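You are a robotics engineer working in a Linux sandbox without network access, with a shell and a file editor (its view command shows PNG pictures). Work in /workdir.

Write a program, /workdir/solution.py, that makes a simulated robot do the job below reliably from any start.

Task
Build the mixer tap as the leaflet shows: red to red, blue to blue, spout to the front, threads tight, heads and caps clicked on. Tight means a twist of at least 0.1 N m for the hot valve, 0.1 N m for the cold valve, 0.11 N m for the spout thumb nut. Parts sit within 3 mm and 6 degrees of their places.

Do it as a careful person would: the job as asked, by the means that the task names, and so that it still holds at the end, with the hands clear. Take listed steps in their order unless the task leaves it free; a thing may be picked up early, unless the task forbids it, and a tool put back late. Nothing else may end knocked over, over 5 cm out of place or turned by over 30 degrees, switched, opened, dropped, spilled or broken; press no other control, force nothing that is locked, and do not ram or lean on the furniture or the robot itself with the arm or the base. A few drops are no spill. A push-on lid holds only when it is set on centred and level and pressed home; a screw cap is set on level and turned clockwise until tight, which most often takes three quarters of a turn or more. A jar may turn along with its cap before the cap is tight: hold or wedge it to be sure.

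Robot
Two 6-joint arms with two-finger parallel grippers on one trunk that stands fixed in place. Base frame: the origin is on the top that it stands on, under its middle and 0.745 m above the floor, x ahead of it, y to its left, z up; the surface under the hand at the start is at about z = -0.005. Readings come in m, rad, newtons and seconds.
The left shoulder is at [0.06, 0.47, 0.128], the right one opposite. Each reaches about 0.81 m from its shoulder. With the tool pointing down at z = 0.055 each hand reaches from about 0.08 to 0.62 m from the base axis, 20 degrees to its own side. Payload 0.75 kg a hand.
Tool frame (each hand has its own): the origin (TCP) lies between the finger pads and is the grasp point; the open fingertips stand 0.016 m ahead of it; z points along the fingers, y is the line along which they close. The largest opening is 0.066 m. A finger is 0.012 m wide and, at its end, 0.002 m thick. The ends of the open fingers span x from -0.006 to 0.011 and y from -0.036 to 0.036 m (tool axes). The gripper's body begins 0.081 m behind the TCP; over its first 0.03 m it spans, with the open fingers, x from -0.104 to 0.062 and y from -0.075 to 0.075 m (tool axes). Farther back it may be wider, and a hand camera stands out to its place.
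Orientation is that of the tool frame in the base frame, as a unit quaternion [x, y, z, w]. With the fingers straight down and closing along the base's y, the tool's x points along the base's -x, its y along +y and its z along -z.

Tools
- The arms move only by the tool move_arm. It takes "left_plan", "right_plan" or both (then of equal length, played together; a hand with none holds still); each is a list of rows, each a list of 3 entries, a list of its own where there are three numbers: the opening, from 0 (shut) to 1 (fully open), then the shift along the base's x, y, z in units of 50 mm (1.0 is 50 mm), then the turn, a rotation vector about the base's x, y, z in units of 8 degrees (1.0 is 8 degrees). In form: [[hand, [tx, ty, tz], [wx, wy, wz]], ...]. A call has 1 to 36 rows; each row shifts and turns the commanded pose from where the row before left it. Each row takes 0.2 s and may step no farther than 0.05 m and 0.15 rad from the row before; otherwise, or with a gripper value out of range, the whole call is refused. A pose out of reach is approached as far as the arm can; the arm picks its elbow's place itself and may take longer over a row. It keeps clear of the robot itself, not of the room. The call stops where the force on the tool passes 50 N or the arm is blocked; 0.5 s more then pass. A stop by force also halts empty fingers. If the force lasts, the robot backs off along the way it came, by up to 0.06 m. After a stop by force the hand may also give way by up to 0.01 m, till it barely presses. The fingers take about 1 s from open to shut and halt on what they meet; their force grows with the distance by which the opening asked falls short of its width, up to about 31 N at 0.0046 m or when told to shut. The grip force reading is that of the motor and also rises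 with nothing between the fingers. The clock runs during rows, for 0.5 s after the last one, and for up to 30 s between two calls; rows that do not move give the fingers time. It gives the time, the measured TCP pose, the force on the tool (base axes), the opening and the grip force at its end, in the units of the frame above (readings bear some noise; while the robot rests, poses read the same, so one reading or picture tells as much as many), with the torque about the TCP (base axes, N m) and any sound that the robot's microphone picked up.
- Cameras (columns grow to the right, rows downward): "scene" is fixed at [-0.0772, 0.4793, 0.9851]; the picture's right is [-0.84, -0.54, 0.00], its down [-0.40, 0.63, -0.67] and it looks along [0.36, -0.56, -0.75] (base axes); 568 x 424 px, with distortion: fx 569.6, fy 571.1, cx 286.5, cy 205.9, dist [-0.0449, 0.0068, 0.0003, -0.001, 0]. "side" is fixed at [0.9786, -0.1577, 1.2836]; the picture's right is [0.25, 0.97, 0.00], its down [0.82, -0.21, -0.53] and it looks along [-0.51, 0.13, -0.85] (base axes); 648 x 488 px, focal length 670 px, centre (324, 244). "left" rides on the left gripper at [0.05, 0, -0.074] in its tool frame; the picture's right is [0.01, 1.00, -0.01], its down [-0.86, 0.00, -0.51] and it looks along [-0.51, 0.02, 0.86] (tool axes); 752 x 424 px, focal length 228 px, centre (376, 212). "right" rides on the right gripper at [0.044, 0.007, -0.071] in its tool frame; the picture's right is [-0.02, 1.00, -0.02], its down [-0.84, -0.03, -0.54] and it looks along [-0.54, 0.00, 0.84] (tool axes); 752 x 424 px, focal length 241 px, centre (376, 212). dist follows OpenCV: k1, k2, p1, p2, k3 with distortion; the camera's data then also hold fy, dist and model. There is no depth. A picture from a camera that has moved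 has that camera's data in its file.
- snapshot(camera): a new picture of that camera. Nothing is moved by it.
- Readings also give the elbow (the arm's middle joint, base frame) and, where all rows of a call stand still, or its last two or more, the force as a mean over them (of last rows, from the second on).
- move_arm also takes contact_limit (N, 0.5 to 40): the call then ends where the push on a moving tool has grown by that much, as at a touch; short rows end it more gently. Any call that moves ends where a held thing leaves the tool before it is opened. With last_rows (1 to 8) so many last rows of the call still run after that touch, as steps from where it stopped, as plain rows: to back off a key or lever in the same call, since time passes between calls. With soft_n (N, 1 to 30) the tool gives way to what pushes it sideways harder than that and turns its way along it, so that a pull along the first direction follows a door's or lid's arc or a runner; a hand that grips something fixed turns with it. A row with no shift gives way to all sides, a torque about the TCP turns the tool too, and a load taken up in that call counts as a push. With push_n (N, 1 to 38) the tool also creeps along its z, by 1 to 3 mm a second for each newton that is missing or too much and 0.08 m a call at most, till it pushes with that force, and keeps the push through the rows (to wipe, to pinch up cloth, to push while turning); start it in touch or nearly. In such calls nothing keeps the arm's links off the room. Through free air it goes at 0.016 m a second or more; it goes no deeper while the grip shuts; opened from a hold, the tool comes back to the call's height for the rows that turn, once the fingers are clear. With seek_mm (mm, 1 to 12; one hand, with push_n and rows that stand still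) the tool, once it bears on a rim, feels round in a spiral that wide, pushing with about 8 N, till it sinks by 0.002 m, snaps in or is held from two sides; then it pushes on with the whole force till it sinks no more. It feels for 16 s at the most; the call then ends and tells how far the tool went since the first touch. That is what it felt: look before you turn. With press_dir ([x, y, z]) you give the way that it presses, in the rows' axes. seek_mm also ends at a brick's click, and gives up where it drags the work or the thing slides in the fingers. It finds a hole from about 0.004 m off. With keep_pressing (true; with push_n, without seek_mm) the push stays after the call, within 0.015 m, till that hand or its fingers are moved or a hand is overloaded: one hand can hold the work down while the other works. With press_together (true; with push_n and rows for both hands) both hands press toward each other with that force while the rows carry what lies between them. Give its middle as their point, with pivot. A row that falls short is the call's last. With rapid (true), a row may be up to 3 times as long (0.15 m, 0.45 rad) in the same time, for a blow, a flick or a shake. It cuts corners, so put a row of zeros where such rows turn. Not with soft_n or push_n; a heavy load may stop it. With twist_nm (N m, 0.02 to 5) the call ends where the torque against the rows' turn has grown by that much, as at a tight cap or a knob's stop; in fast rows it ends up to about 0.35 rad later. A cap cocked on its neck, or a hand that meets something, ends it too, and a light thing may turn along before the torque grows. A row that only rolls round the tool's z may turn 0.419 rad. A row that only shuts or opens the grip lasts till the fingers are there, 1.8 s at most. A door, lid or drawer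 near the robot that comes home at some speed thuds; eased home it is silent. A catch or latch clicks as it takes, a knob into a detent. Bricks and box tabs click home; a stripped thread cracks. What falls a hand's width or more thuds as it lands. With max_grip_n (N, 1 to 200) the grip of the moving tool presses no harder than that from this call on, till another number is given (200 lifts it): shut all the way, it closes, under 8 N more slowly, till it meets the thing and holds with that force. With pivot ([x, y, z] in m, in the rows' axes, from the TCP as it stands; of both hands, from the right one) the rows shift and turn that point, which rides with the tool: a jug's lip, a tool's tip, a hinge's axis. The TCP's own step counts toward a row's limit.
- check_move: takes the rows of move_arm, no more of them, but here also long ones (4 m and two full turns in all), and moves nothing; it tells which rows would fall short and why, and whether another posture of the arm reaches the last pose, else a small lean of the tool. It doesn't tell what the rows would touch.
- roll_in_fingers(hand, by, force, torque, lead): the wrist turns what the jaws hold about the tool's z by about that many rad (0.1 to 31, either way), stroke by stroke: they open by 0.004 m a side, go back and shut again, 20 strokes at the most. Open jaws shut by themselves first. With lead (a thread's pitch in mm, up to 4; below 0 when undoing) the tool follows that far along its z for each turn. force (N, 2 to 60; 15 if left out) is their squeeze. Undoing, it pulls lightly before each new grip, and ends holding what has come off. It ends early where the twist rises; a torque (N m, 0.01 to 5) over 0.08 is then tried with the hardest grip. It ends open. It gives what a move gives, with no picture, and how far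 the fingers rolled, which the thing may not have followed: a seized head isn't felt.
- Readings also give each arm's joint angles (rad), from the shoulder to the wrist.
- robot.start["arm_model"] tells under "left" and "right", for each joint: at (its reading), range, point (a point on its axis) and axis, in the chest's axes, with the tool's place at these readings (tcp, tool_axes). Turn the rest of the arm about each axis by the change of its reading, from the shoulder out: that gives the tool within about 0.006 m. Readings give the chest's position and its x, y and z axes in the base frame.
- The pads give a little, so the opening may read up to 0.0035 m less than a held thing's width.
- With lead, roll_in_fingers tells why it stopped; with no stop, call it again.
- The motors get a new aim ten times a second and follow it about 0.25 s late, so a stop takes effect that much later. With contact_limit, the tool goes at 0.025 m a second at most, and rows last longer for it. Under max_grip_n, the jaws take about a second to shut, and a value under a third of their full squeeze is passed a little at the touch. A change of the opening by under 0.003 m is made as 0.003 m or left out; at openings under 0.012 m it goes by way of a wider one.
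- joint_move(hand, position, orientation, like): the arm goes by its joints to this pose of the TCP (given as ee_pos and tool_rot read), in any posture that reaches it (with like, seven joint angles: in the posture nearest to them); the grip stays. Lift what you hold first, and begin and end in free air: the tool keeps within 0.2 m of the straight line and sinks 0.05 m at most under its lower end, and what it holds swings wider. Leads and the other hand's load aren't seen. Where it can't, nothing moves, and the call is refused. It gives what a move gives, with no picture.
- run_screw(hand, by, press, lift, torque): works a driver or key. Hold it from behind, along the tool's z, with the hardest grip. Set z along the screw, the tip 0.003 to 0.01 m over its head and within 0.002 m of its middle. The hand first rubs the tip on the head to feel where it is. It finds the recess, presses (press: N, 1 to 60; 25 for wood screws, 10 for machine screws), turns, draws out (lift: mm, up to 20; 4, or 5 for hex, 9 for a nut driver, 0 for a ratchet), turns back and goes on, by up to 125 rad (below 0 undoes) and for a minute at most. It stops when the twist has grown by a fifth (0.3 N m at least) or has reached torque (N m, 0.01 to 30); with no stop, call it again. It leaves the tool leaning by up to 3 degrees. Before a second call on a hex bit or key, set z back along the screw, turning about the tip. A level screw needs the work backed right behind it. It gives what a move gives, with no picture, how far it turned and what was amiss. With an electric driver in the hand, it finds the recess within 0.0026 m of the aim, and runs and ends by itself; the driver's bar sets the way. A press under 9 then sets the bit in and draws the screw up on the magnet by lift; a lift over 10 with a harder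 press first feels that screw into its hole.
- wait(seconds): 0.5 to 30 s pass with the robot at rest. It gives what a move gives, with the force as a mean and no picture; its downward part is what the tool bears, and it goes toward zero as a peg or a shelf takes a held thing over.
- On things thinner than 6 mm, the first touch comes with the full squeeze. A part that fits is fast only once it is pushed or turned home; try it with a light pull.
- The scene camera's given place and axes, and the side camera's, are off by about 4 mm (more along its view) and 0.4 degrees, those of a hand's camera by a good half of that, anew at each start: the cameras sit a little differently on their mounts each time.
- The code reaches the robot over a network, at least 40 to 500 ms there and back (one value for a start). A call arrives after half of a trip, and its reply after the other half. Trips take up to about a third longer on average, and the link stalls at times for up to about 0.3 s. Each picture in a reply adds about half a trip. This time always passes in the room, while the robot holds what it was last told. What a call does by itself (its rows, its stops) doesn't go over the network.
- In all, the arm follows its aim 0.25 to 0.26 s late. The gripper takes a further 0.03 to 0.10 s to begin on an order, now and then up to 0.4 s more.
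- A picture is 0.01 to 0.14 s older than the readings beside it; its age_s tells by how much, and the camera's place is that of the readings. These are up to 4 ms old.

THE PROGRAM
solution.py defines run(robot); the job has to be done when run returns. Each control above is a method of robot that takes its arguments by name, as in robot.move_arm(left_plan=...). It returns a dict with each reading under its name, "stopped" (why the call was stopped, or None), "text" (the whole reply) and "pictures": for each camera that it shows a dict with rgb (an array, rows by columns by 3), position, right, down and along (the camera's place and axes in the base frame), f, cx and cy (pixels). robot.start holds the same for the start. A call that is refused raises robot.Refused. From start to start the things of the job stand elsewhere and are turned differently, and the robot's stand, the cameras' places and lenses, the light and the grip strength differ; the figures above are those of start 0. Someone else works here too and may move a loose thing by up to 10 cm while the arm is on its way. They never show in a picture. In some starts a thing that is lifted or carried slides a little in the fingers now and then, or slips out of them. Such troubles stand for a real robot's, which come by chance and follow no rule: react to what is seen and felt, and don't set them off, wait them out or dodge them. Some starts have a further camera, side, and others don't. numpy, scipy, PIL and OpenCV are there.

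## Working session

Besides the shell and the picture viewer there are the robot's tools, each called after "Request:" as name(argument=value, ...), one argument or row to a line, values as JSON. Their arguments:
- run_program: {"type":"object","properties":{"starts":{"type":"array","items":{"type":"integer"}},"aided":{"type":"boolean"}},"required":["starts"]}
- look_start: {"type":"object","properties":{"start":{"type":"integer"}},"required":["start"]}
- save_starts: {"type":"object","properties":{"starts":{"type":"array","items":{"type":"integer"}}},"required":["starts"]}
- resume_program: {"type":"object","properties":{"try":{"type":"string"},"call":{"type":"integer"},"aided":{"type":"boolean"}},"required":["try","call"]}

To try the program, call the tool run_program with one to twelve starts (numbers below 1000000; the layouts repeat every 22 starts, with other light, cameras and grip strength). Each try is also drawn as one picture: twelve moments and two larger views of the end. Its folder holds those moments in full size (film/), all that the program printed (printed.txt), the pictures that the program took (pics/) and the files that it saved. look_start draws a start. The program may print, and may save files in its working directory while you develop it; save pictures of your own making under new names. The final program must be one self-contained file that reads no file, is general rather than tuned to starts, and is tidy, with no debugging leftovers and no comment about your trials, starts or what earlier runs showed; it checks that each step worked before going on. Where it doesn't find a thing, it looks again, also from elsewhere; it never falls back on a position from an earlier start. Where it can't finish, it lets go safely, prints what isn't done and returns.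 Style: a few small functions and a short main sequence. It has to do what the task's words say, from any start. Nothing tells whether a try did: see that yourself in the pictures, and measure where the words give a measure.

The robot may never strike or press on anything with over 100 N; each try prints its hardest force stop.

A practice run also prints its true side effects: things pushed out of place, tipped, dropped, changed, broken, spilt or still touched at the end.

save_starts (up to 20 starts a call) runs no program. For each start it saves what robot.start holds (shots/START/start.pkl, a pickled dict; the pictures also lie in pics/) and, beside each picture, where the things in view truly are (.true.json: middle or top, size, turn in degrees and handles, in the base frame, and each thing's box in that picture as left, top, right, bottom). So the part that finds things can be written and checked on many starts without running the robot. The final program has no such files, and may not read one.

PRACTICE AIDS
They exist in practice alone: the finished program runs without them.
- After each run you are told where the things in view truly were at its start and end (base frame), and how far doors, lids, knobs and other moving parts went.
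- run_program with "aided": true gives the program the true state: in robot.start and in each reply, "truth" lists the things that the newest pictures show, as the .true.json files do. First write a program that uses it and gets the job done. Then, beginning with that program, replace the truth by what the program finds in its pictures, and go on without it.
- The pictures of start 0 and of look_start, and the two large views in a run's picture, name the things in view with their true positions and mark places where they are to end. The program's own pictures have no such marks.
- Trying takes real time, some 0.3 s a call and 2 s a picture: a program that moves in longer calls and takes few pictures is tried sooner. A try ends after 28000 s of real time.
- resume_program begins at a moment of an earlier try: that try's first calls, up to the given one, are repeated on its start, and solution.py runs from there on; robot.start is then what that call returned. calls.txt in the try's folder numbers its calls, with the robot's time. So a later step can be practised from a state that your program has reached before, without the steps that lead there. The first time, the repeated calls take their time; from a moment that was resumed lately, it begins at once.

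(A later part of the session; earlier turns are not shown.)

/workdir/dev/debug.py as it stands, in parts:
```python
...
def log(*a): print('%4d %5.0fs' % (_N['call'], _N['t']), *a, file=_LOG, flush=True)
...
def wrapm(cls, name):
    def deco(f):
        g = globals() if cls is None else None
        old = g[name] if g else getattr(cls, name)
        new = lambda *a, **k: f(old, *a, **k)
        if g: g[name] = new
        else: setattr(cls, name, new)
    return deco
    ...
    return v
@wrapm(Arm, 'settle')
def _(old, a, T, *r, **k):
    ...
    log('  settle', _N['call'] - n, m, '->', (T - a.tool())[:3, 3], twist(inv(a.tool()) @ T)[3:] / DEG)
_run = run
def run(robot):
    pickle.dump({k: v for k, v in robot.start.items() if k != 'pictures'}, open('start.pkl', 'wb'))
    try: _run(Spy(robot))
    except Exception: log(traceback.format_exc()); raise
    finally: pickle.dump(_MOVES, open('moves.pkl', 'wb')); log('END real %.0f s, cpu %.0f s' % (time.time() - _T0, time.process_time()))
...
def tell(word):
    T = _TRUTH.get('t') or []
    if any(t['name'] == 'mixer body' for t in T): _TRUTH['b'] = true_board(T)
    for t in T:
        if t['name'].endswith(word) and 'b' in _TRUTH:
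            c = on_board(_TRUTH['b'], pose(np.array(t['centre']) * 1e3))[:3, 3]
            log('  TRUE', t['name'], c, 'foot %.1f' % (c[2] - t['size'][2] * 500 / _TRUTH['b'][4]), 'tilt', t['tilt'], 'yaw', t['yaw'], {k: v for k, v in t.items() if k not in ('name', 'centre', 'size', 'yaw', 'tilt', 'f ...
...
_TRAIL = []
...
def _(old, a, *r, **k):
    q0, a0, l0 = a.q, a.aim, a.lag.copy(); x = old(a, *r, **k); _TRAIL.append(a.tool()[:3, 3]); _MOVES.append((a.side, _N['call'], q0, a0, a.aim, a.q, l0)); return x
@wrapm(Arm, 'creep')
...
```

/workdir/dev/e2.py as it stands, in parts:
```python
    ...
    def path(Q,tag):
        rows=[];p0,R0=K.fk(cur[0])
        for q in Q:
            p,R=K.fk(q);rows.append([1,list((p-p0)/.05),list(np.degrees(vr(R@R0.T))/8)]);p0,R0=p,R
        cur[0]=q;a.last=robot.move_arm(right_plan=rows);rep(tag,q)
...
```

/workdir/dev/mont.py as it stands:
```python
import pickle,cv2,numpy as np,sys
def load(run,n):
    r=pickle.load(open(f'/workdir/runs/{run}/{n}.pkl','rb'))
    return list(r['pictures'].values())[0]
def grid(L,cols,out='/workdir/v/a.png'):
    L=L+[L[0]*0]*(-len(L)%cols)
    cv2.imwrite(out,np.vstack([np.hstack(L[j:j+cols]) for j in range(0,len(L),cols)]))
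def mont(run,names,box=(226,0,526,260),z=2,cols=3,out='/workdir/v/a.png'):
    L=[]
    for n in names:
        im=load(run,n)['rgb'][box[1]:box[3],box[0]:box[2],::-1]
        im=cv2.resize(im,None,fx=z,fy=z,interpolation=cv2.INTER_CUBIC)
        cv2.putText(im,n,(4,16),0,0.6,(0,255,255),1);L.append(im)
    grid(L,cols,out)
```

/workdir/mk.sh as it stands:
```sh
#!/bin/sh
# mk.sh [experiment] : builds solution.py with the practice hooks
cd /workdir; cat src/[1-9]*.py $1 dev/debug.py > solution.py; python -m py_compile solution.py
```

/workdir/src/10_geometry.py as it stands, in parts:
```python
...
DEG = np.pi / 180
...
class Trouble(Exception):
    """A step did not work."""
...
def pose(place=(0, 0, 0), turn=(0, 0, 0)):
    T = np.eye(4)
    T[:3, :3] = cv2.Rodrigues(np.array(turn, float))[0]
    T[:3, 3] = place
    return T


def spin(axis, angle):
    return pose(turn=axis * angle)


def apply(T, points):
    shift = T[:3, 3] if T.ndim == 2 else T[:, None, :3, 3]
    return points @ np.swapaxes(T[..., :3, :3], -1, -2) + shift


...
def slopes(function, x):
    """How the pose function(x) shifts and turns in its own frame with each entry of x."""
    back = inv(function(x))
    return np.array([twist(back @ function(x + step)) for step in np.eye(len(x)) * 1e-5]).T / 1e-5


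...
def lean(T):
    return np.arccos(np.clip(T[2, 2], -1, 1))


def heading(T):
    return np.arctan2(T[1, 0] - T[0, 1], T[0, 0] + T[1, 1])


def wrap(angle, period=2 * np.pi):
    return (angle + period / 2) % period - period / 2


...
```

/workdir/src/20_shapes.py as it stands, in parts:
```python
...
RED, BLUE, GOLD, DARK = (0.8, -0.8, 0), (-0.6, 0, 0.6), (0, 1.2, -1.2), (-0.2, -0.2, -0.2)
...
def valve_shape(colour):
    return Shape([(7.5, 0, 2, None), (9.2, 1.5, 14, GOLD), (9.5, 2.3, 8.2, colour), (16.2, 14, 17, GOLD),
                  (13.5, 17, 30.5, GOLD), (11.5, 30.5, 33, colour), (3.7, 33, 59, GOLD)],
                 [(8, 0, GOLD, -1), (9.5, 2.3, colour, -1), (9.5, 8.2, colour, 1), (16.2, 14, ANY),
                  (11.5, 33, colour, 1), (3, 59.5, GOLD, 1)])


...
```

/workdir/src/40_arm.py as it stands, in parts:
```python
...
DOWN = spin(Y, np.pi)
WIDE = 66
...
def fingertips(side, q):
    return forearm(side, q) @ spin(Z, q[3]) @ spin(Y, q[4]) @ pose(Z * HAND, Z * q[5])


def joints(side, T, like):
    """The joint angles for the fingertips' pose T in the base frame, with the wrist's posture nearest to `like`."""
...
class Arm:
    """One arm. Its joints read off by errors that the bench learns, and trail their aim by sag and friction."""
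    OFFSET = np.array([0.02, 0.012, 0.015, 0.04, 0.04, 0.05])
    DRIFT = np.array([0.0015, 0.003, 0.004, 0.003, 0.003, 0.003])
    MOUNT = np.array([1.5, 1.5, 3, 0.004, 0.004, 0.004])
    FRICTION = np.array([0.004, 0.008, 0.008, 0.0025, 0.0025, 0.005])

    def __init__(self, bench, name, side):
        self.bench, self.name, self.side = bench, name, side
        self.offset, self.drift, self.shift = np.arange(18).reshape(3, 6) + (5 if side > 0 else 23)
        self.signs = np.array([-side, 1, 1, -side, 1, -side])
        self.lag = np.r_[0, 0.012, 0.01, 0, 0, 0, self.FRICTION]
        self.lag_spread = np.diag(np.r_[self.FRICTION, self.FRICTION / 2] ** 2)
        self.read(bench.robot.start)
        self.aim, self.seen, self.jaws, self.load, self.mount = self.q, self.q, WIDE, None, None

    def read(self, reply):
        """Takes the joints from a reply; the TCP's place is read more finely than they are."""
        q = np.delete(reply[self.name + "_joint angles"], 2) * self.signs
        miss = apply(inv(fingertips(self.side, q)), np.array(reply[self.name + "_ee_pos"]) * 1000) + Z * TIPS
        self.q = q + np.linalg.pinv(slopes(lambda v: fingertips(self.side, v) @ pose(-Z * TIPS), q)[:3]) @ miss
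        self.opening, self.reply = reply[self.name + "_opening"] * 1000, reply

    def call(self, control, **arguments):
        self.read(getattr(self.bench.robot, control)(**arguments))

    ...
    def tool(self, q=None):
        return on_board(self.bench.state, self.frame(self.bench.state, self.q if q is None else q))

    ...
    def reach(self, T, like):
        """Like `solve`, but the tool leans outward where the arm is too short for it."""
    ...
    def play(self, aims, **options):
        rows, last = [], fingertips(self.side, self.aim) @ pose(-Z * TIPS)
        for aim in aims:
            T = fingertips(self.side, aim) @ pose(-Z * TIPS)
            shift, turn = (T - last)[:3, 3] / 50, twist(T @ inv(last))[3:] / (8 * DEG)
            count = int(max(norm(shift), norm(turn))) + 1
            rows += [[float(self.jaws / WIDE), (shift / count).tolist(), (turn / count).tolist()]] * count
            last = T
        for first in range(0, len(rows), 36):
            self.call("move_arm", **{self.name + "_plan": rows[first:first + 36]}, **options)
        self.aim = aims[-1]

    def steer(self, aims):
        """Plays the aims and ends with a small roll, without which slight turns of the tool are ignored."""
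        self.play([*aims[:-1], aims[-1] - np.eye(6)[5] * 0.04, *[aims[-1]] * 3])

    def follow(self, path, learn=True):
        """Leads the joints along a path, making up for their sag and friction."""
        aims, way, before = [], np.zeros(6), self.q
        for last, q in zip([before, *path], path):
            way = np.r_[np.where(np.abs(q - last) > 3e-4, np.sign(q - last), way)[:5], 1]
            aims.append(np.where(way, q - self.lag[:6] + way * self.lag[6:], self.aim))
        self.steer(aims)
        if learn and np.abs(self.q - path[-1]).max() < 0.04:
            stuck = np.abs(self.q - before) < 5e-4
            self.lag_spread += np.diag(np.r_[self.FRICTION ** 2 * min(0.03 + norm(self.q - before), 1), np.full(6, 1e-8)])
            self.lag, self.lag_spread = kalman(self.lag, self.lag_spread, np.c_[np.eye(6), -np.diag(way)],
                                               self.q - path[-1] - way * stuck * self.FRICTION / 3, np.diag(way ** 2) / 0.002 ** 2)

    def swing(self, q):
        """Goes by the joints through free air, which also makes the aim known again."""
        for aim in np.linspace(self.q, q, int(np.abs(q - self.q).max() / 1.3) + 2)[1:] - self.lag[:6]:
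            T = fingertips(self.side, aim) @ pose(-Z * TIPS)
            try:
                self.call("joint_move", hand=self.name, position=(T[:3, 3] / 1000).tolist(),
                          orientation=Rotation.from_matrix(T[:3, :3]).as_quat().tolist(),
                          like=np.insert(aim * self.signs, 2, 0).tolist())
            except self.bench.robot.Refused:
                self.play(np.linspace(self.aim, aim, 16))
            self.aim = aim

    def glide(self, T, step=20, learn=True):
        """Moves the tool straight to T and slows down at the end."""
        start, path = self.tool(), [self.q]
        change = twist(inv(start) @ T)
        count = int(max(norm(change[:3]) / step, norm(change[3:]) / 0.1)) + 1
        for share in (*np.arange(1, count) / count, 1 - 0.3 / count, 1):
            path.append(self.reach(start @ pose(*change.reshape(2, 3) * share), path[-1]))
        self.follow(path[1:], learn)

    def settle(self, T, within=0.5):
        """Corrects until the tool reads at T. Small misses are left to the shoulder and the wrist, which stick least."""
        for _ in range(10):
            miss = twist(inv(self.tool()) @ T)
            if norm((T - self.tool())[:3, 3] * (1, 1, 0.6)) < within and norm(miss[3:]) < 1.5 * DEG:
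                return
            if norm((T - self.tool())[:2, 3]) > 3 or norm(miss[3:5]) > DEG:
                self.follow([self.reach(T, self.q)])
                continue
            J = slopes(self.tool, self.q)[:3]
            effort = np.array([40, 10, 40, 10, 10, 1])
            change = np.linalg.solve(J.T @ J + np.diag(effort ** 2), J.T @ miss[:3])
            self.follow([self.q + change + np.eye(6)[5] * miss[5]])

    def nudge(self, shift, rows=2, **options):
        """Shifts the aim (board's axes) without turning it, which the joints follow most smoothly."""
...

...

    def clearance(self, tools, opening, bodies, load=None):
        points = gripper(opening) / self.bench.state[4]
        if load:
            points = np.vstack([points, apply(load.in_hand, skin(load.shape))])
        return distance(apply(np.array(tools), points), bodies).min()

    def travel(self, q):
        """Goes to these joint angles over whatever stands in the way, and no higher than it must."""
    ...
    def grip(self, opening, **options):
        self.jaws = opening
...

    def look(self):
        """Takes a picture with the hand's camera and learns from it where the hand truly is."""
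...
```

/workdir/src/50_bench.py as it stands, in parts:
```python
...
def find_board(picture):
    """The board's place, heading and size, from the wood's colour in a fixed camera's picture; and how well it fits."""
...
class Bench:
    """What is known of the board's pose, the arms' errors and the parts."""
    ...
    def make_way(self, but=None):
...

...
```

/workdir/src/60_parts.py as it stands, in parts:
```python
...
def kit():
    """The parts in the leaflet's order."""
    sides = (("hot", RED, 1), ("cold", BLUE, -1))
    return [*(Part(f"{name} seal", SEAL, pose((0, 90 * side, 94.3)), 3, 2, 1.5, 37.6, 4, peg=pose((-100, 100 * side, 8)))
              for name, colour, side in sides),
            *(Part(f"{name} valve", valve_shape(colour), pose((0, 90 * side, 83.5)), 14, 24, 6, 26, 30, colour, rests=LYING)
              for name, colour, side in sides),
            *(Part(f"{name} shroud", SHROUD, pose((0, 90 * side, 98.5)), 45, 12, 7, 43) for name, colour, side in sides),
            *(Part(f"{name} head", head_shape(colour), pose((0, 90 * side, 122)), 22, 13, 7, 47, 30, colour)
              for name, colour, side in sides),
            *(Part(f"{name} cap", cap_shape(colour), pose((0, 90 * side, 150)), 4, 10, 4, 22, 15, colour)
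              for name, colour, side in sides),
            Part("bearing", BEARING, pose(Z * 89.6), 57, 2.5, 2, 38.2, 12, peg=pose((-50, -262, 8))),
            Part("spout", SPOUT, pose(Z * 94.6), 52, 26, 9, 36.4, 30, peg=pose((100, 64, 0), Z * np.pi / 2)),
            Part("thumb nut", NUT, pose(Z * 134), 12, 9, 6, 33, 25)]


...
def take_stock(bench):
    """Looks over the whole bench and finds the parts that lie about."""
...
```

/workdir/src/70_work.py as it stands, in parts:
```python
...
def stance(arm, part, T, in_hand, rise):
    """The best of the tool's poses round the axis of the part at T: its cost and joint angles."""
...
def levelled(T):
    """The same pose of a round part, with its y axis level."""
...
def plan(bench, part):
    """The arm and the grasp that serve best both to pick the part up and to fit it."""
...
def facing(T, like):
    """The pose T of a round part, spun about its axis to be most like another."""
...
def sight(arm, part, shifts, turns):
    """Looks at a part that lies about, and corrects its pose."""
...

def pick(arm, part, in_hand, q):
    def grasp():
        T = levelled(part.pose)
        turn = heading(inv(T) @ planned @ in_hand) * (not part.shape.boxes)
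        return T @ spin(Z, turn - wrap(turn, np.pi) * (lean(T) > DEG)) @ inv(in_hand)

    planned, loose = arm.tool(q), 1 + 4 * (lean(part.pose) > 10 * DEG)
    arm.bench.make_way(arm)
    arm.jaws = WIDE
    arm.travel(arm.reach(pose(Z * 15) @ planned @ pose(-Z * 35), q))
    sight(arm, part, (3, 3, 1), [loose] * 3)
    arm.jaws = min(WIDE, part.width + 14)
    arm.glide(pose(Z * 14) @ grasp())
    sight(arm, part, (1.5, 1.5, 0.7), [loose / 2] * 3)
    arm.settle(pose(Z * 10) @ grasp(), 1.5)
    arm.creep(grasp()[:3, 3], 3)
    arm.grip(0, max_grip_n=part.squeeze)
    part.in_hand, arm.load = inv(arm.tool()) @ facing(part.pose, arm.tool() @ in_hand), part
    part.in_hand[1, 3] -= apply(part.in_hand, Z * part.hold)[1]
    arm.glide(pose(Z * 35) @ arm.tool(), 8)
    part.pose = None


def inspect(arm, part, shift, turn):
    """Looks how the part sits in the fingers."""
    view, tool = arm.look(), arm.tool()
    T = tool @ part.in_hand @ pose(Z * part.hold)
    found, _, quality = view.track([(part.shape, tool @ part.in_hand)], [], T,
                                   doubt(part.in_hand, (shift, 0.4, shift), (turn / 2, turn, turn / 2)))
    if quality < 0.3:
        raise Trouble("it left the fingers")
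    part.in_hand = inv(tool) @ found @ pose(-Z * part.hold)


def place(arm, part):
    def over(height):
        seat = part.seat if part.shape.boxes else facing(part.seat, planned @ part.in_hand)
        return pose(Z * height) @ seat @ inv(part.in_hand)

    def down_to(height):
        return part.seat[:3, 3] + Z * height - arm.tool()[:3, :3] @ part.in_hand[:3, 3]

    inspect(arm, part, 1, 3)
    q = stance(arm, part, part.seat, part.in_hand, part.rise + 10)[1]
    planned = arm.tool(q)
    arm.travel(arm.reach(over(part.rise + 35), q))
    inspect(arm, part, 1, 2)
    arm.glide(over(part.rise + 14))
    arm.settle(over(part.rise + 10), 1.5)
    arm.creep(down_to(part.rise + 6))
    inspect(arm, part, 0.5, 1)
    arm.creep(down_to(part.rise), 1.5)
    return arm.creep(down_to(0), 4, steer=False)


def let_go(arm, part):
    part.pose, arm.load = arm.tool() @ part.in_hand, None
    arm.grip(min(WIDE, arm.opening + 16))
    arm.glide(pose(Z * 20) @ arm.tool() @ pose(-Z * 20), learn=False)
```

View /workdir/v/a.png

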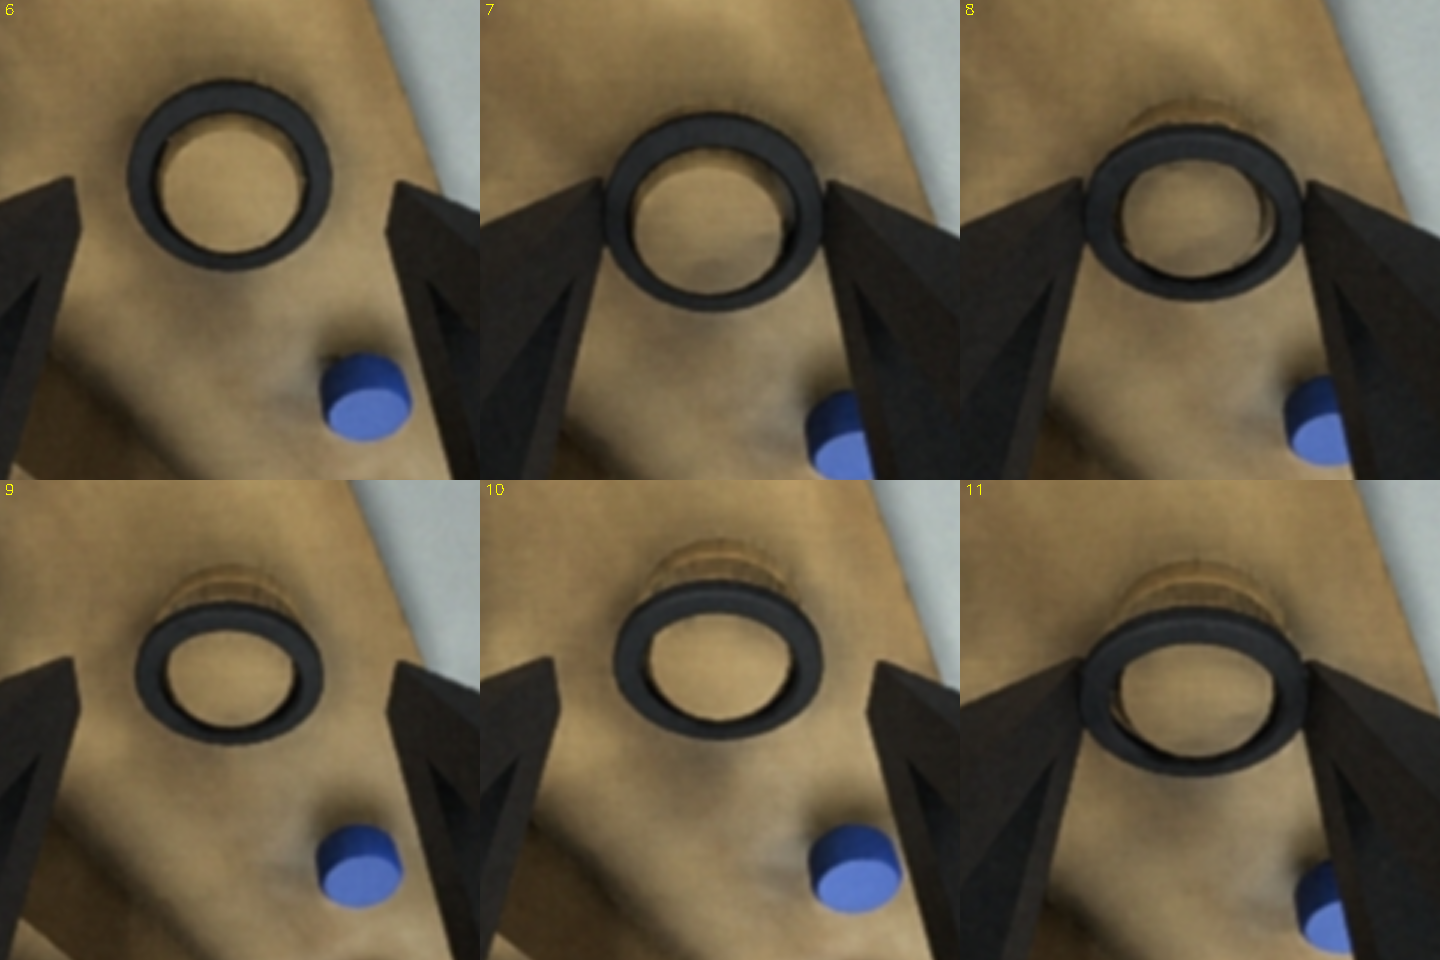

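```bash
cd /workdir/dev && cat > m4.py <<'E'
from d2 import *
np.set_printoptions(precision=1,suppress=True,linewidth=220,formatter={'float':lambda x:'%5.1f'%x})
M=pickle.load(open(sorted(glob.glob(f'/workdir/runs/*{sys.argv[1]}'))[-1]+'/moves.pkl','rb'))
last=None
for side,n,q0,a0,a1,q1,lag in M[int(sys.argv[2]):int(sys.argv[3])]:
    if last!=n-1: print('lag',lag*1e3,'d',(a0-q0)*1e3)
    last=n
    print(n,'cmd',(fingertips(side,a1)-fingertips(side,a0))[:3,3],'mv',(fingertips(side,q1)-fingertips(side,q0))[:3,3],'da',(a1-a0)[[0,1,2,4]]*1e3,'dq',(q1-q0)[:5]*1e3,'d',(a1-q1)[:5]*1e3)
E
python m4.py 017_start7 0 42
```

```text
lag [  0.5  10.4   5.7  -3.2  -1.4   2.6   4.1   2.5   4.9   1.8   2.2   5.1] d [  3.6  -8.5  -0.4   4.0   0.1  -1.1]
19 cmd [ -0.7  -0.4  -2.0] mv [ -0.8  -0.6  -0.9] da [  1.4   2.1   5.0  -7.1] dq [  1.3  -0.2   3.8   0.8  -2.8] d [  3.7  -6.2   0.8   3.5  -4.2]
20 cmd [ -0.1  -0.0  -2.0] mv [ -0.3   0.6  -2.1] da [  0.3   3.6   2.8  -6.4] dq [  1.4   4.9   1.2   0.1  -6.6] d [  2.6  -7.6   2.4   3.5  -4.0]
21 cmd [  0.1  -0.4  -2.0] mv [  0.1   0.3  -2.0] da [ -0.6   2.8   4.0  -6.8] dq [  0.1   4.2   1.8   0.0  -6.8] d [  2.0  -9.0   4.6   3.6  -4.0]
22 cmd [  2.0  -1.3  -2.0] mv [ -0.5  -1.1  -1.9] da [ -6.4   2.2   4.8  -6.9] dq [  0.3   0.5   7.0   0.1  -7.2] d [ -4.7  -7.2   2.4   3.5  -3.6]
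23 cmd [  0.4   0.1  -2.0] mv [  0.1  -0.2  -2.1] da [ -0.9   4.4   1.7  -6.0] dq [ -0.3   3.8   2.9  -0.2  -6.4] d [ -5.3  -6.6   1.1   3.7  -3.2]
24 cmd [  0.3   0.2  -2.0] mv [  0.1   0.3  -1.5] da [ -0.6   4.7   1.2  -5.9] dq [  0.1   2.8   1.9   0.0  -6.5] d [ -6.0  -4.7   0.4   3.8  -2.7]
25 cmd [  0.3  -0.0  -0.9] mv [ -0.1  -0.6  -1.4] da [ -0.7   1.9   0.7  -2.6] dq [ -0.2   1.8   3.0  -0.1  -3.6] d [ -6.5  -4.7  -2.0   4.0  -1.7]
lag [  0.5  10.4   5.7  -3.2  -1.4   2.6   4.1   2.5   4.9   1.8   2.2   5.1] d [ -2.7  -7.1  -4.0   2.8   2.5   0.7]
28 cmd [ -0.0   0.0   3.0] mv [ -0.4  -0.6   0.1] da [  0.0  -5.8  -3.7   9.5] dq [  0.1  -0.1  -0.3   0.4   4.1] d [ -2.8 -12.7  -7.3   2.1   7.9]
29 cmd [  0.0   0.0   3.0] mv [ -0.2  -0.1   0.1] da [  0.0  -5.7  -3.8   9.5] dq [ -0.4   0.1  -0.5   1.8   1.7] d [ -2.4 -18.5 -10.7   0.0  15.7]
30 cmd [  0.0  -0.0   3.0] mv [ -0.3  -0.0   1.0] da [  0.0  -5.6  -3.9   9.5] dq [  0.2  -0.4  -3.3   1.1   7.0] d [ -2.6 -23.7 -11.3  -1.3  18.3]
31 cmd [  0.0   0.0   3.0] mv [ -0.4  -0.9   2.9] da [  0.0  -5.5  -4.0   9.5] dq [  0.1  -6.1  -2.8   0.0  12.4] d [ -2.7 -23.2 -12.5  -1.5  15.4]
32 cmd [ -0.0   0.0   3.0] mv [ -0.4  -1.0   2.0] da [  0.0  -5.5  -4.1   9.5] dq [  0.1  -4.5  -1.4   0.0   9.5] d [ -2.7 -24.1 -15.2  -1.8  15.5]
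lag [  0.5  10.4   5.7  -3.2  -1.4   2.6   4.1   2.5   4.9   1.8   2.2   5.1] d [ -1.9 -23.5 -15.4  -1.2  16.3   3.7]
34 cmd [ -1.0   2.6  -2.0] mv [ -0.3   0.2   0.8] da [  5.1   9.6  -5.9  -3.9] dq [  0.7  -0.7  -2.0   0.6   3.7] d [  2.4 -13.2 -19.3  -1.5   8.8]
35 cmd [  0.8   2.1  -2.0] mv [  0.1   0.7   1.0] da [ -0.1   9.8  -6.3  -3.5] dq [  0.3  -0.6  -3.2   0.1   2.8] d [  2.0  -2.8 -22.3  -1.6   2.5]
36 cmd [  0.7   1.9  -2.0] mv [  0.7   2.0  -1.1] da [ -0.0   9.2  -5.5  -3.7] dq [  0.1   7.0  -6.0   0.1  -2.6] d [  1.9  -0.7 -21.9  -1.6   1.4]
37 cmd [  0.3   0.6  -2.0] mv [  0.4   1.0  -1.6] da [ -0.1   5.5  -0.0  -5.4] dq [ -0.0   4.5  -0.2   0.0  -6.9] d [  1.9   0.3 -21.6  -1.4   2.9]
38 cmd [  0.0  -0.1  -2.0] mv [ -0.1   0.3  -1.4] da [ -0.1   3.5   2.8  -6.3] dq [  0.5   4.2  -0.4   0.2  -2.3] d [  1.3  -0.3 -18.4  -1.5  -1.1]
39 cmd [  0.1  -0.3  -2.0] mv [  0.0   0.2  -0.4] da [ -0.5   3.2   3.4  -6.5] dq [  0.2   1.1   0.0   0.1  -1.5] d [  0.7   1.7 -15.0  -1.5  -6.1]
40 cmd [  0.1  -0.4  -1.6] mv [  0.7   1.0  -1.2] da [ -0.6   2.1   3.4  -5.5] dq [ -0.7   3.1   0.1  -0.3  -7.0] d [  0.8   0.7 -11.7  -1.0  -4.7]
41 cmd [ -0.4  -1.0  -0.5] mv [  0.1   0.1  -0.1] da [ -0.0  -2.0   4.9  -2.9] dq [ -0.1   0.4  -0.3  -0.1  -0.4] d [  0.9  -1.7  -6.5  -0.9  -7.2]
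lag [  1.3   9.7   4.6  -3.2  -0.5   6.0   4.0   2.5   4.9   1.8   2.2   5.1] d [  1.8  -6.6   0.7   4.9  -3.1  -3.3]
47 cmd [  2.4  -0.9  -2.0] mv [  0.2   0.4  -1.6] da [ -7.0   3.5   2.9  -6.2] dq [ -0.6   4.4  -0.1   0.6  -3.7] d [ -4.7  -7.5   3.8   4.3  -5.6]
48 cmd [  0.1  -0.4  -2.0] mv [ -0.2  -0.6  -1.5] da [ -0.6   2.8   4.0  -6.7] dq [  0.0   0.4   5.4   0.0  -7.0] d [ -5.3  -5.0   2.3   4.4  -5.4]
49 cmd [  0.2  -0.0  -2.0] mv [ -0.1   0.2  -2.5] da [ -0.6   3.9   2.3  -6.2] dq [  0.4   5.7   1.8   0.2  -6.5] d [ -6.3  -6.8   2.9   4.4  -5.1]
50 cmd [  0.3  -0.1  -2.0] mv [ -0.1  -0.1  -2.3] da [ -0.9   3.7   2.7  -6.3] dq [  0.2   3.8   3.7   0.1  -7.9] d [ -7.4  -6.9   1.8   4.4  -3.6]
51 cmd [  0.4  -0.1  -2.0] mv [  0.2  -0.9  -1.3] da [ -1.1   3.9   2.3  -6.2] dq [ -1.5   1.0   3.8   0.3  -3.7] d [ -7.0  -4.0   0.3   4.3  -6.1]
52 cmd [  0.3   0.5  -2.0] mv [  0.3   0.6  -1.8] da [ -0.2   5.4   0.2  -5.6] dq [ -0.1   4.2   1.1  -0.0  -7.2] d [ -7.1  -2.8  -0.5   4.5  -4.5]
53 cmd [  0.1   0.1  -1.0] mv [  0.7  -0.1  -1.2] da [ -0.1   2.3   0.8  -3.1] dq [ -1.7   2.8   0.8  -0.3  -3.5] d [ -5.5  -3.3  -0.5   4.9  -4.1]
lag [  1.3   9.7   4.6  -3.2  -0.5   6.0   4.0   2.5   4.9   1.8   2.2   5.1] d [ -3.6  -4.1  -5.7   1.6   3.7   0.1]
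56 cmd [  0.0  -0.0   3.0] mv [ -0.2   0.1   0.1] da [  0.0  -5.8  -3.7   9.5] dq [  0.2   0.3  -1.0   0.8   1.3] d [ -3.8 -10.2  -8.4   0.5  11.8]
57 cmd [  0.0   0.0   3.0] mv [ -0.1  -0.0   0.2] da [  0.0  -5.7  -3.8   9.5] dq [  0.2   0.0  -0.8   0.1   1.7] d [ -4.0 -15.9 -11.3   0.2  19.6]
58 cmd [ -0.0   0.0   3.0] mv [  0.2  -0.3   1.2] da [  0.0  -5.6  -3.9   9.5] dq [ -0.7  -0.5  -4.1  -0.3   8.5] d [ -3.4 -21.1 -11.1   0.2  20.5]
59 cmd [  0.0   0.0   3.0] mv [ -1.7  -3.5   2.2] da [  0.0  -5.5  -4.0   9.5] dq [  0.3  -3.3  -3.4   1.1  25.7] d [ -3.7 -23.3 -11.7  -1.1   4.4]
60 cmd [  0.0  -0.0   3.0] mv [ -0.1  -0.2   1.7] da [  0.0  -5.5  -4.1   9.5] dq [  0.0  -3.5  -1.7  -0.0   5.9] d [ -3.7 -25.2 -14.0  -1.3   8.0]
61 cmd [  0.0   0.0   3.0] mv [ -0.3  -1.8   4.1] da [  0.0  -5.4  -4.2   9.5] dq [ -1.3  -8.8  -3.4   0.4  18.7] d [ -2.4 -21.8 -14.8  -1.9  -1.2]
lag [  1.3   9.7   4.6  -3.2  -0.5   6.0   4.0   2.5   4.9   1.8   2.2   5.1] d [ -1.8 -22.0 -14.8  -1.9  -1.2   5.8]
63 cmd [ -0.3   2.5  -2.0] mv [  1.9   2.8   1.5] da [  3.1  10.0  -6.5  -3.6] dq [  0.3  -0.6  -5.7  -5.1  -5.2] d [  0.9 -11.4 -15.6   3.4   0.4]
64 cmd [ -0.7   2.1  -2.0] mv [ -3.2   3.0   0.9] da [  3.8   8.4  -4.3  -4.3] dq [  7.5   2.2  -6.8   7.2   3.0] d [ -2.8  -5.2 -13.1  -3.7  -6.9]
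65 cmd [  2.2   0.2  -2.0] mv [  0.8   0.6  -0.2] da [ -5.5   6.3  -1.2  -4.9] dq [ -1.7   0.1   0.5   0.2  -4.7] d [ -6.6   1.0 -14.9  -3.9  -7.1]
66 cmd [  1.1   0.1  -2.0] mv [  2.0   0.2  -1.1] da [ -2.8   4.9   0.8  -5.6] dq [ -4.7   3.6  -0.9  -0.8  -4.0] d [ -4.8   2.3 -13.2  -3.0  -8.7]
67 cmd [ -0.2  -0.1  -2.0] mv [  0.5   1.1  -0.4] da [  0.4   3.4   3.0  -6.4] dq [ -0.2   0.6   0.6  -0.1  -6.9] d [ -4.2   5.1 -10.7  -2.8  -8.2]
68 cmd [ -0.5  -0.8  -2.0] mv [  0.2  -0.1  -1.9] da [  0.5   1.3   6.1  -7.4] dq [ -0.4   2.3   4.2  -0.2  -8.6] d [ -3.2   4.1  -8.8  -2.4  -7.0]
69 cmd [ -2.3  -0.1  -2.0] mv [  0.0   0.0  -0.3] da [  5.9   1.3   6.1  -7.6] dq [  0.0  -0.3   1.6  -0.0  -2.8] d [  2.6   5.7  -4.3  -2.0 -11.8]
70 cmd [ -0.6  -0.7  -2.0] mv [  0.0  -0.1  -0.1] da [  0.9   1.3   6.1  -7.5] dq [ -0.0  -1.5   2.5  -0.0  -3.5] d [  3.5   8.5  -0.7  -1.8 -15.8]
lag [ -0.1   9.5   5.8  -3.3  -0.7   3.7   3.5   2.5   4.9   1.8   2.2   5.1] d [ -2.7  -7.1  -2.4   3.0   1.4   2.7]
76 cmd [ -2.3   1.2  -2.0] mv [ -0.8   0.5  -1.0] da [  7.1   4.5   1.5  -6.2] dq [  1.7   2.5   0.3   1.5  -2.8] d [  2.7  -5.1  -1.2   1.9  -2.0]
```

```bash
cd /workdir && cat dev/x2.py; cut -c1-200 runs/015_start8/log.txt | sed -n '1,200p' | awk 'NR%1==0' | head -90
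```

```text
def run(robot):
    bench = Bench(robot, []);a=bench.arms[1];E=np.eye(6)
    q0=joints(-1,pose((320,-160,150),Z*50*DEG)@DOWN,PARKED);T0=fingertips(-1,q0)
    def show(tag,L): log(tag,' '.join('(%.1f %.1f %.1f)'%tuple(p) for p in L))
    P=lambda:(inv(T0)@fingertips(-1,a.q))[:3,3]
    def home(): a.swing(q0-.05+a.lag[:6]);a.swing(q0+a.lag[:6])
    def many(tag,n,f):
        home();L=[P()];Q=[a.q]
        for i in range(n): f(i);L.append(P());Q.append(a.q)
        show(tag,L);log('     q sd',np.std(Q,0)*1e3,'net',(Q[-1]-Q[0])*1e3)
    sh=lambda d:joints(-1,T0@pose(d),q0)
    up=lambda q,d:joints(-1,pose(Z*d)@fingertips(-1,q),q)
    vf=lambda q,d=3:a.play([up(q,d),q,q])
    many('vflush3',8,lambda i:vf(q0))
    many('vflush6',8,lambda i:vf(q0,6))
    many('q4v',14,lambda i:vf(q0+E[4]*.002*(i+1)))
    many('q3v',14,lambda i:vf(q0+E[3]*.002*(i+1)))
    many('yv',14,lambda i:vf(sh(Y*.4*(i+1))))
    many('xv10',16,lambda i:vf(sh(X*.6*(4-abs(i-3))),10))
    many('xv20',16,lambda i:vf(sh(X*.6*(4-abs(i-3))),20))
    def spiral(d,R=3,n=12): a.play([sh(d+R*(1-k/n)*np.array([np.cos(k*1.57),np.sin(k*1.57),0])) for k in range(n+1)])
    many('spiral',12,lambda i:spiral((X+Y)*.6*(4-abs(i-3))))
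  10    13s vflush3 (-0.8 -1.8 1.8) (0.7 -1.4 3.1) (1.7 -1.3 3.4) (1.0 -1.6 3.5) (1.3 -1.2 4.0) (1.5 -1.3 4.1) (1.7 -1.2 4.4) (1.4 -1.2 4.4) (2.2 -1.3 4.5)
  10    13s      q sd [0.4 0.7 2.  0.2 2.2 2.2] net [ 1.3  2.4  5.9 -0.4  6.7  7. ]
  20    25s vflush6 (-1.2 -1.5 1.9) (1.5 -1.0 4.2) (1.0 -1.0 4.4) (1.2 -0.9 4.4) (1.2 -1.0 4.4) (1.4 -0.9 4.6) (1.4 -1.0 4.6) (1.2 -1.0 4.6) (1.3 -0.9 4.6)
  20    25s      q sd [0.1 0.8 1.8 0.9 1.8 0.9] net [-0.1  2.6  5.7  3.   4.8  3. ]
  36    45s q4v (-0.7 -1.3 1.7) (0.9 -1.1 3.7) (1.5 -1.2 4.7) (3.7 -1.1 6.1) (3.9 -1.1 6.1) (3.8 -1.1 6.1) (3.8 -1.1 6.1) (5.5 -1.7 6.1) (6.1 -1.3 6.0) (6.1 -1.3 6.0) (6.8 -1.1 5.9) (6.7 -1.2 5.9) (6.
  36    45s      q sd [0.6 1.4 2.8 1.1 9.5 2.4] net [ 1.1  3.2 12.   1.6 29.9  7. ]
  52    66s q3v (-0.7 -1.7 2.0) (0.9 -1.0 3.5) (2.0 -0.6 4.4) (1.6 -0.6 4.4) (1.6 0.8 4.4) (0.8 0.9 4.6) (1.5 0.6 4.3) (1.7 2.3 4.5) (1.8 2.2 4.5) (1.4 2.3 5.8) (2.2 3.9 5.8) (2.1 4.0 5.8) (1.3 4.3 5.
  52    66s      q sd [0.6 2.3 1.  9.5 2.8 2. ] net [ 2.   6.9  3.8 31.  10.6  9. ]
  68    86s yv (-0.8 -1.4 1.8) (1.0 -1.1 2.8) (1.0 -1.1 3.0) (0.8 -0.8 3.0) (0.8 -0.6 3.0) (0.4 -0.1 3.0) (0.3 0.2 3.1) (0.4 0.5 3.2) (1.2 0.8 3.3) (1.1 1.5 3.3) (1.1 1.5 3.4) (1.3 2.5 3.3) (0.4 2.4 3
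  68    86s      q sd [4.  0.9 0.7 0.6 2.  4.7] net [12.3  3.4  3.5  2.1  7.6 17. ]
  86   109s xv10 (-0.9 -1.8 2.5) (1.6 -0.7 3.4) (1.0 -0.8 3.3) (2.1 -0.6 4.6) (2.8 -0.9 6.0) (3.0 -0.9 5.5) (0.7 -0.7 3.1) (1.1 -0.9 4.3) (1.3 -0.9 4.1) (1.5 -0.9 4.1) (1.4 -0.7 3.1) (-0.6 -0.6 1.6) (
  86   109s      q sd [0.4 5.5 9.4 1.2 4.3 1.7] net [ -0.   17.  -18.7   5.   12.8   6. ]
 104   132s xv20 (-0.2 -1.7 2.2) (1.3 -1.5 3.6) (1.2 -1.5 4.1) (2.0 -1.1 5.4) (1.9 -1.1 4.3) (1.6 -0.7 5.2) (0.9 -0.8 4.9) (-0.2 -0.9 3.3) (-0.7 -0.9 2.9) (-0.6 -1.2 2.4) (-0.3 -1.2 2.8) (-1.1 -1.0 2.
 104   132s      q sd [ 0.8  6.  10.2  0.2  4.9  2.9] net [  3.6  22.  -24.6  -0.2  13.   13. ]
 118   173s spiral (-0.5 -1.4 1.7) (3.1 -0.4 7.2) (3.9 0.6 8.3) (4.5 1.8 9.4) (4.7 2.2 9.6) (4.8 2.0 9.4) (4.2 1.2 8.6) (3.7 0.5 8.3) (3.5 0.6 8.3) (2.6 -0.1 8.3) (2.3 -1.1 8.1) (0.8 -1.1 8.1) (0.4 -2
 118   173s      q sd [3.3 3.8 7.2 0.3 1.7 3.6] net [-1.7 13.8  2.8  0.1  1.9  2. ]
 118   173s END real 110 s, cpu 1 s
```

```bash
cd /workdir && python - <<'E'
import re
s=open('src/40_arm.py').read()
s=s.replace("FRICTION = np.array([0.004, 0.008, 0.008, 0.0025, 0.0025, 0.005])","FRICTION = np.array([0.0045, 0.009, 0.007, 0.0025, 0.0025, 0.005])")
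s=s.replace('''        self.lag = np.r_[0, 0.012, 0.01, 0, 0, 0, self.FRICTION]
        self.lag_spread = np.diag(np.r_[self.FRICTION, self.FRICTION / 2] ** 2)
''','''        self.sag = np.array([0, 0.014, 0.008, 0, 0, 0])
''')
a=s.index("    def steer(self");b=s.index("    def swing(self")
s=s[:a]+'''    def follow(self, path, free=True):
        """Leads the joints along a path, making up for their sag and friction."""
        aims, way = [], np.zeros(6)
        for last, q in zip([self.q, *path], path):
            way = (way + (q - last) / 0.002).clip(-1, 1)
            aims.append(q - self.sag + way * self.FRICTION)
        self.play([*aims, aims[-1]])
        if free and np.abs(self.q - path[-1]).max() < 0.04:
            self.sag += 0.6 * (self.q - path[-1])

'''+s[b:]
s=s.replace("self.lag[:6]","self.sag").replace("step=20, learn=True","step=20, free=True").replace("self.follow(path[1:], learn)","self.follow(path[1:], free)")
a=s.index("    def settle(self");b=s.index("    def clearance(self")
s=s[:a]+'''    def nudge(self, shift, **options):
        """Shifts the aim without turning it, which the joints follow most smoothly."""
        shift, T = apply(spin(Z, self.bench.state[3]), shift), fingertips(self.side, self.aim)
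        self.play([joints(self.side, pose(shift * share) @ T, self.aim) for share in (0.55, 0.85, 1)], **options)

    def inch(self, shift):
        """Moves the tool by a small shift; the aim goes farther, to take up the slack of friction."""
        J, before, order = np.kron(np.eye(2), self.tool()[:3, :3]) @ slopes(self.tool, self.q), self.q, shift
        slack = 0.75 * self.FRICTION
        for _ in range(12):
            strain = (self.aim + self.sag - self.q).clip(-slack, slack) + np.linalg.pinv(J)[:, :3] @ order
            order = order + 0.6 * (shift - J[:3] @ (strain - strain.clip(-slack, slack)))
        self.nudge(order)
        strain = self.aim + self.sag - self.q
        moved = self.q - before - (self.q - before).clip(-0.001, 0.001)
        self.sag += (strain + 3 * moved).clip(-self.FRICTION, self.FRICTION) - strain

    def creep(self, goal, within):
        """Goes down to a point in short steps and corrects sideways as it goes."""
        held_up = 0
        for _ in range(16):
            miss = goal - self.tool()[:3, 3]
            if held_up > 6 or miss[2] > -0.5 and norm(miss[:2]) < within:
                break
            drop = np.clip(-miss[2] - 2 * max(norm(miss[:2]) - within, 0), 0, 3)
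            self.inch(np.r_[(0.65 * miss[:2]).clip(-2.5, 2.5), -drop])
            held_up = max(0, held_up + self.tool()[2, 3] - (goal[2] - miss[2] - drop))

    def sink(self, height, give):
        """Goes straight down to a height, or until something holds the tool `give` above its aim."""
        held_up = 0
        while held_up < give and self.tool()[2, 3] > height + 0.4:
            before = self.tool()[2, 3]
            self.nudge(-Z * min(before - height, 5))
            held_up = max(0, held_up + self.tool()[2, 3] - max(height, before - 5))
        if held_up > 2:
            self.nudge(Z * held_up)

'''+s[b:]
s=s.replace('''        self.aim = aims[-1]
''','''            if self.reply["stopped"]:
                self.aim = self.q
                raise Trouble(self.reply["stopped"])
        self.aim = aims[-1]
''')
open('src/40_arm.py','w').write(s)

s=open('src/70_work.py').read()
a=s.index("def pick(");b=s.index("def inspect(")
s=s[:a]+'''def approach(arm, part, in_hand, q):
    """Brings the open fingers round a part."""
    def grasp():
        T = levelled(part.pose)
        turn = heading(inv(T) @ planned @ in_hand) * (not part.shape.boxes)
        return T @ spin(Z, turn - wrap(turn, np.pi) * (lean(T) > DEG)) @ inv(in_hand)

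    planned, loose = arm.tool(q), 1 + 4 * (lean(part.pose) > 10 * DEG)
    arm.bench.make_way(arm)
    arm.jaws = WIDE
    arm.travel(arm.reach(pose(Z * 20) @ planned @ pose(-Z * 35), q))
    sight(arm, part, (3, 3, 1), [loose] * 3)
    arm.jaws = min(WIDE, part.width + 16)
    arm.glide(pose(Z * 22) @ grasp())
    sight(arm, part, (1.5, 1.5, 0.7), [loose / 2] * 3)
    arm.glide(pose(Z * 8) @ grasp())
    arm.creep(grasp()[:3, 3], 1)


def pick(arm, part, in_hand):
    arm.grip(0, max_grip_n=part.squeeze)
    part.in_hand, arm.load = inv(arm.tool()) @ facing(part.pose, arm.tool() @ in_hand), part
    part.in_hand[1, 3] -= apply(part.in_hand, Z * part.hold)[1]
    arm.glide(pose(Z * 40) @ arm.tool(), 6)
    part.pose = None


'''+s[b:]
s=s.replace('''    arm.glide(over(part.rise + 14))
    arm.settle(over(part.rise + 10), 1.5)
    arm.creep(down_to(part.rise + 6))
    inspect(arm, part, 0.5, 1)
    arm.creep(down_to(part.rise), 1.5)
    return arm.creep(down_to(0), 4, steer=False)
''','''    arm.glide(over(part.rise + 12))
    arm.creep(down_to(part.rise + 6), 1.5)
    inspect(arm, part, 0.5, 1)
    arm.creep(down_to(part.rise + 0.5), 0.5)
    arm.sink(down_to(0)[2], 6)
''')
s=s.replace("learn=False","free=False")
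s+='''def tighten(bench, part, torque):
    in_hand = pose(-Z * part.depth) @ DOWN @ pose(-Z * part.hold)
    (_, q), arm = min(((stance(arm, part, part.seat, in_hand, 30), arm) for arm in bench.arms), key=lambda pair: pair[0][0])
    approach(arm, part, in_hand, q)
    arm.grip(arm.jaws, max_grip_n=200)
    for _ in range(6):
        arm.call("roll_in_fingers", hand=arm.name, by=4, force=15, torque=torque, lead=1.5)
        arm.look();tell(part.name)
    arm.jaws = min(WIDE, part.width + 16)
    arm.aim = arm.q
    arm.grip(arm.jaws)
    arm.glide(pose(Z * 45) @ arm.tool(), free=False)


'''
open('src/70_work.py','w').write(s)
s=open('src/60_parts.py').read()
s=s.replace("3, 2, 1.5, 37.6, 4,","3, 2, 3.5, 37.6, 10,").replace("14, 24, 6, 26, 30","14, 25.5, 6, 29, 30").replace("57, 2.5, 2, 38.2, 12","57, 2.5, 4, 38.2, 15")
open('src/60_parts.py','w').write(s)
s=open('src/20_shapes.py').read()
s=s.replace("(13.5, 17, 30.5, GOLD)","(15, 17, 30, None)")
open('src/20_shapes.py','w').write(s)
s=open('dev/debug.py').read()
a=s.index("@wrapm(Arm, 'settle')");b=s.index("_run = run")
s=s[:a]+s[b:]
s=s.replace("a.lag.copy()","a.sag.copy()")
s+='''@wrapm(Arm, 'sink')
def _(old, a, h, *r, **k):
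    g = np.r_[a.tool()[:2, 3], h]; _TRAIL[:] = [a.tool()[:3, 3]]; x = old(a, h, *r, **k); log('  sink', ' | '.join('%.1f %.1f %.1f' % tuple(p - g) for p in _TRAIL)); return x
'''
s=s.replace("except Exception: log(traceback.format_exc()); raise","except Exception: log('CRASH', traceback.format_exc())")
open('dev/debug.py','w').write(s)
E
cat > dev/x3.py <<'E'
def run(robot):
    bench = Bench(robot, kit())
    bench.state[:5] = find_board(robot.start['pictures']['scene'])[1]
    take_stock(bench)
    for part in bench.parts[:6]:
        try:
            _, arm, in_hand, q = plan(bench, part)
            approach(arm, part, in_hand, q); pick(arm, part, in_hand)
            place(arm, part); inspect(arm, part, 1, 2)
            let_go(arm, part); arm.look(); tell(part.name.split()[-1])
            if 'valve' in part.name: tighten(bench, part, 0.2)
        except Trouble as e:
            log('TROUBLE', e); tell(part.name.split()[-1]); arm.grip(WIDE); arm.load = None
E
./mk.sh dev/x3.py
```

```text
(no output)
```

Request:
run_program(
  starts=[5,4],
  aided=true,
)

```text
start 5: the program ran to its end; ended at 579 s after 212 calls; force stops 0; side effects: none; picture: runs/018_start5/film.png
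truly, at the start (base frame, m): valve seal middle [0.244, 0.048, 0.021], turned -101.0 degrees; valve shroud middle [0.365, 0.117, 0.022], turned -178.0 degrees; valve seal middle [0.248, -0.145, 0.021], turned -97.0 degrees; valve shroud middle [0.303, -0.197, 0.022], turned -98.0 degrees; spout bearing middle [0.299, -0.303, 0.021], turned -107.0 degrees; swivel spout middle [0.439, -0.05, 0.041], turned 1.0 degrees; hot valve middle [0.292, 0.113, 0.023], turned 12.0 degrees; hot tap head middle [0.418, 0.15, 0.027], turned 61.0 degrees; hot index cap middle [0.266, -0.013, 0.018], turned -164.0 degrees; cold valve middle [0.464, -0.392, 0.012], turned -127.0 degrees; cold tap head middle [0.425, -0.206, 0.027], turned -119.0 degrees; cold index cap middle [0.246, -0.08, 0.018], turned -11.0 degrees; spout thumb nut middle [0.377, -0.291, 0.02], turned 49.0 degrees; mixer body middle [0.342, -0.047, 0.084], turned -89.0 degrees
truly, at the end (base frame, m): valve seal middle [0.24, 0.047, 0.023], turned -92.0 degrees; valve shroud middle [0.343, -0.134, 0.12], turned -132.0 degrees; valve seal middle [0.247, -0.146, 0.021], turned -96.0 degrees; valve shroud middle [0.339, 0.045, 0.112], turned -112.0 degrees; spout bearing middle [0.298, -0.303, 0.021], turned -107.0 degrees; swivel spout middle [0.439, -0.05, 0.041], turned 1.0 degrees; hot valve middle [0.292, 0.113, 0.023], turned 13.0 degrees; hot tap head middle [0.417, 0.151, 0.027], turned 60.0 degrees; hot index cap middle [0.266, -0.013, 0.018], turned -164.0 degrees; cold valve middle [0.343, -0.135, 0.123], turned -158.0 degrees; cold tap head middle [0.425, -0.206, 0.027], turned -119.0 degrees; cold index cap middle [0.255, -0.09, 0.018], turned -16.0 degrees; spout thumb nut middle [0.377, -0.291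, 0.02], turned 49.0 degrees; mixer body middle [0.342, -0.048, 0.084], turned -89.0 degrees; mixer tap board middle [0.342, -0.047, 0.022], turned -89.0 degrees; mixer tap leaflet middle [0.599, -0.007, 0.132], turned -89.0 degrees

start 4: the program ran to its end; ended at 702 s after 210 calls; force stops 0; side effects: none; picture: runs/018_start4/film.png
truly, at the start (base frame, m): valve seal middle [0.216, 0.036, 0.013], turned -85.0 degrees; valve shroud middle [0.289, 0.111, 0.014], turned 132.0 degrees; valve seal middle [0.229, -0.158, 0.013], turned 80.0 degrees; valve shroud middle [0.316, -0.254, 0.014], turned 98.0 degrees; spout bearing middle [0.289, -0.312, 0.013], turned 84.0 degrees; swivel spout middle [0.417, -0.053, 0.033], turned 4.0 degrees; hot valve middle [0.18, 0.172, 0.015], turned 146.0 degrees; hot tap head middle [0.375, 0.126, 0.019], turned -84.0 degrees; hot index cap middle [0.222, -0.081, 0.011], turned 12.0 degrees; cold valve middle [0.403, -0.375, 0.004], turned -77.0 degrees; cold tap head middle [0.419, -0.202, 0.019], turned 12.0 degrees; cold index cap middle [0.214, -0.029, 0.011], turned -88.0 degrees; spout thumb nut middle [0.291, -0.388, 0.0], turned -151.0 degrees; mixer body middle [0.32, -0.055, 0.076], turned -86.0 degrees
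truly, at the end (base frame, m): valve seal middle [0.217, 0.037, 0.013], turned -85.0 degrees; valve shroud middle [0.281, 0.185, 0.014], turned -82.0 degrees; valve seal middle [0.23, -0.157, 0.013], turned 75.0 degrees; valve shroud middle [0.327, -0.141, 0.114], turned 143.0 degrees; spout bearing middle [0.29, -0.311, 0.013], turned 84.0 degrees; swivel spout middle [0.418, -0.052, 0.033], turned 4.0 degrees; hot valve middle [0.181, 0.173, 0.015], turned 147.0 degrees; hot tap head middle [0.376, 0.127, 0.019], turned -84.0 degrees; hot index cap middle [0.223, -0.08, 0.011], turned 12.0 degrees; cold valve middle [0.326, -0.141, 0.117], turned 132.0 degrees; cold tap head middle [0.42, -0.201, 0.019], turned 12.0 degrees; cold index cap middle [0.215, -0.028, 0.011], turned -88.0 degrees; spout thumb nut middle [0.291, -0.388, 0.0], turned -151.0 degrees; mixer body middle [0.321, -0.054, 0.076], turned -86.0 degrees; mixer tap board middle [0.321, -0.053, 0.014], turned -86.0 degrees; mixer tap leaflet middle [0.588, 0.012, 0.124], turned -87.0 degrees
```

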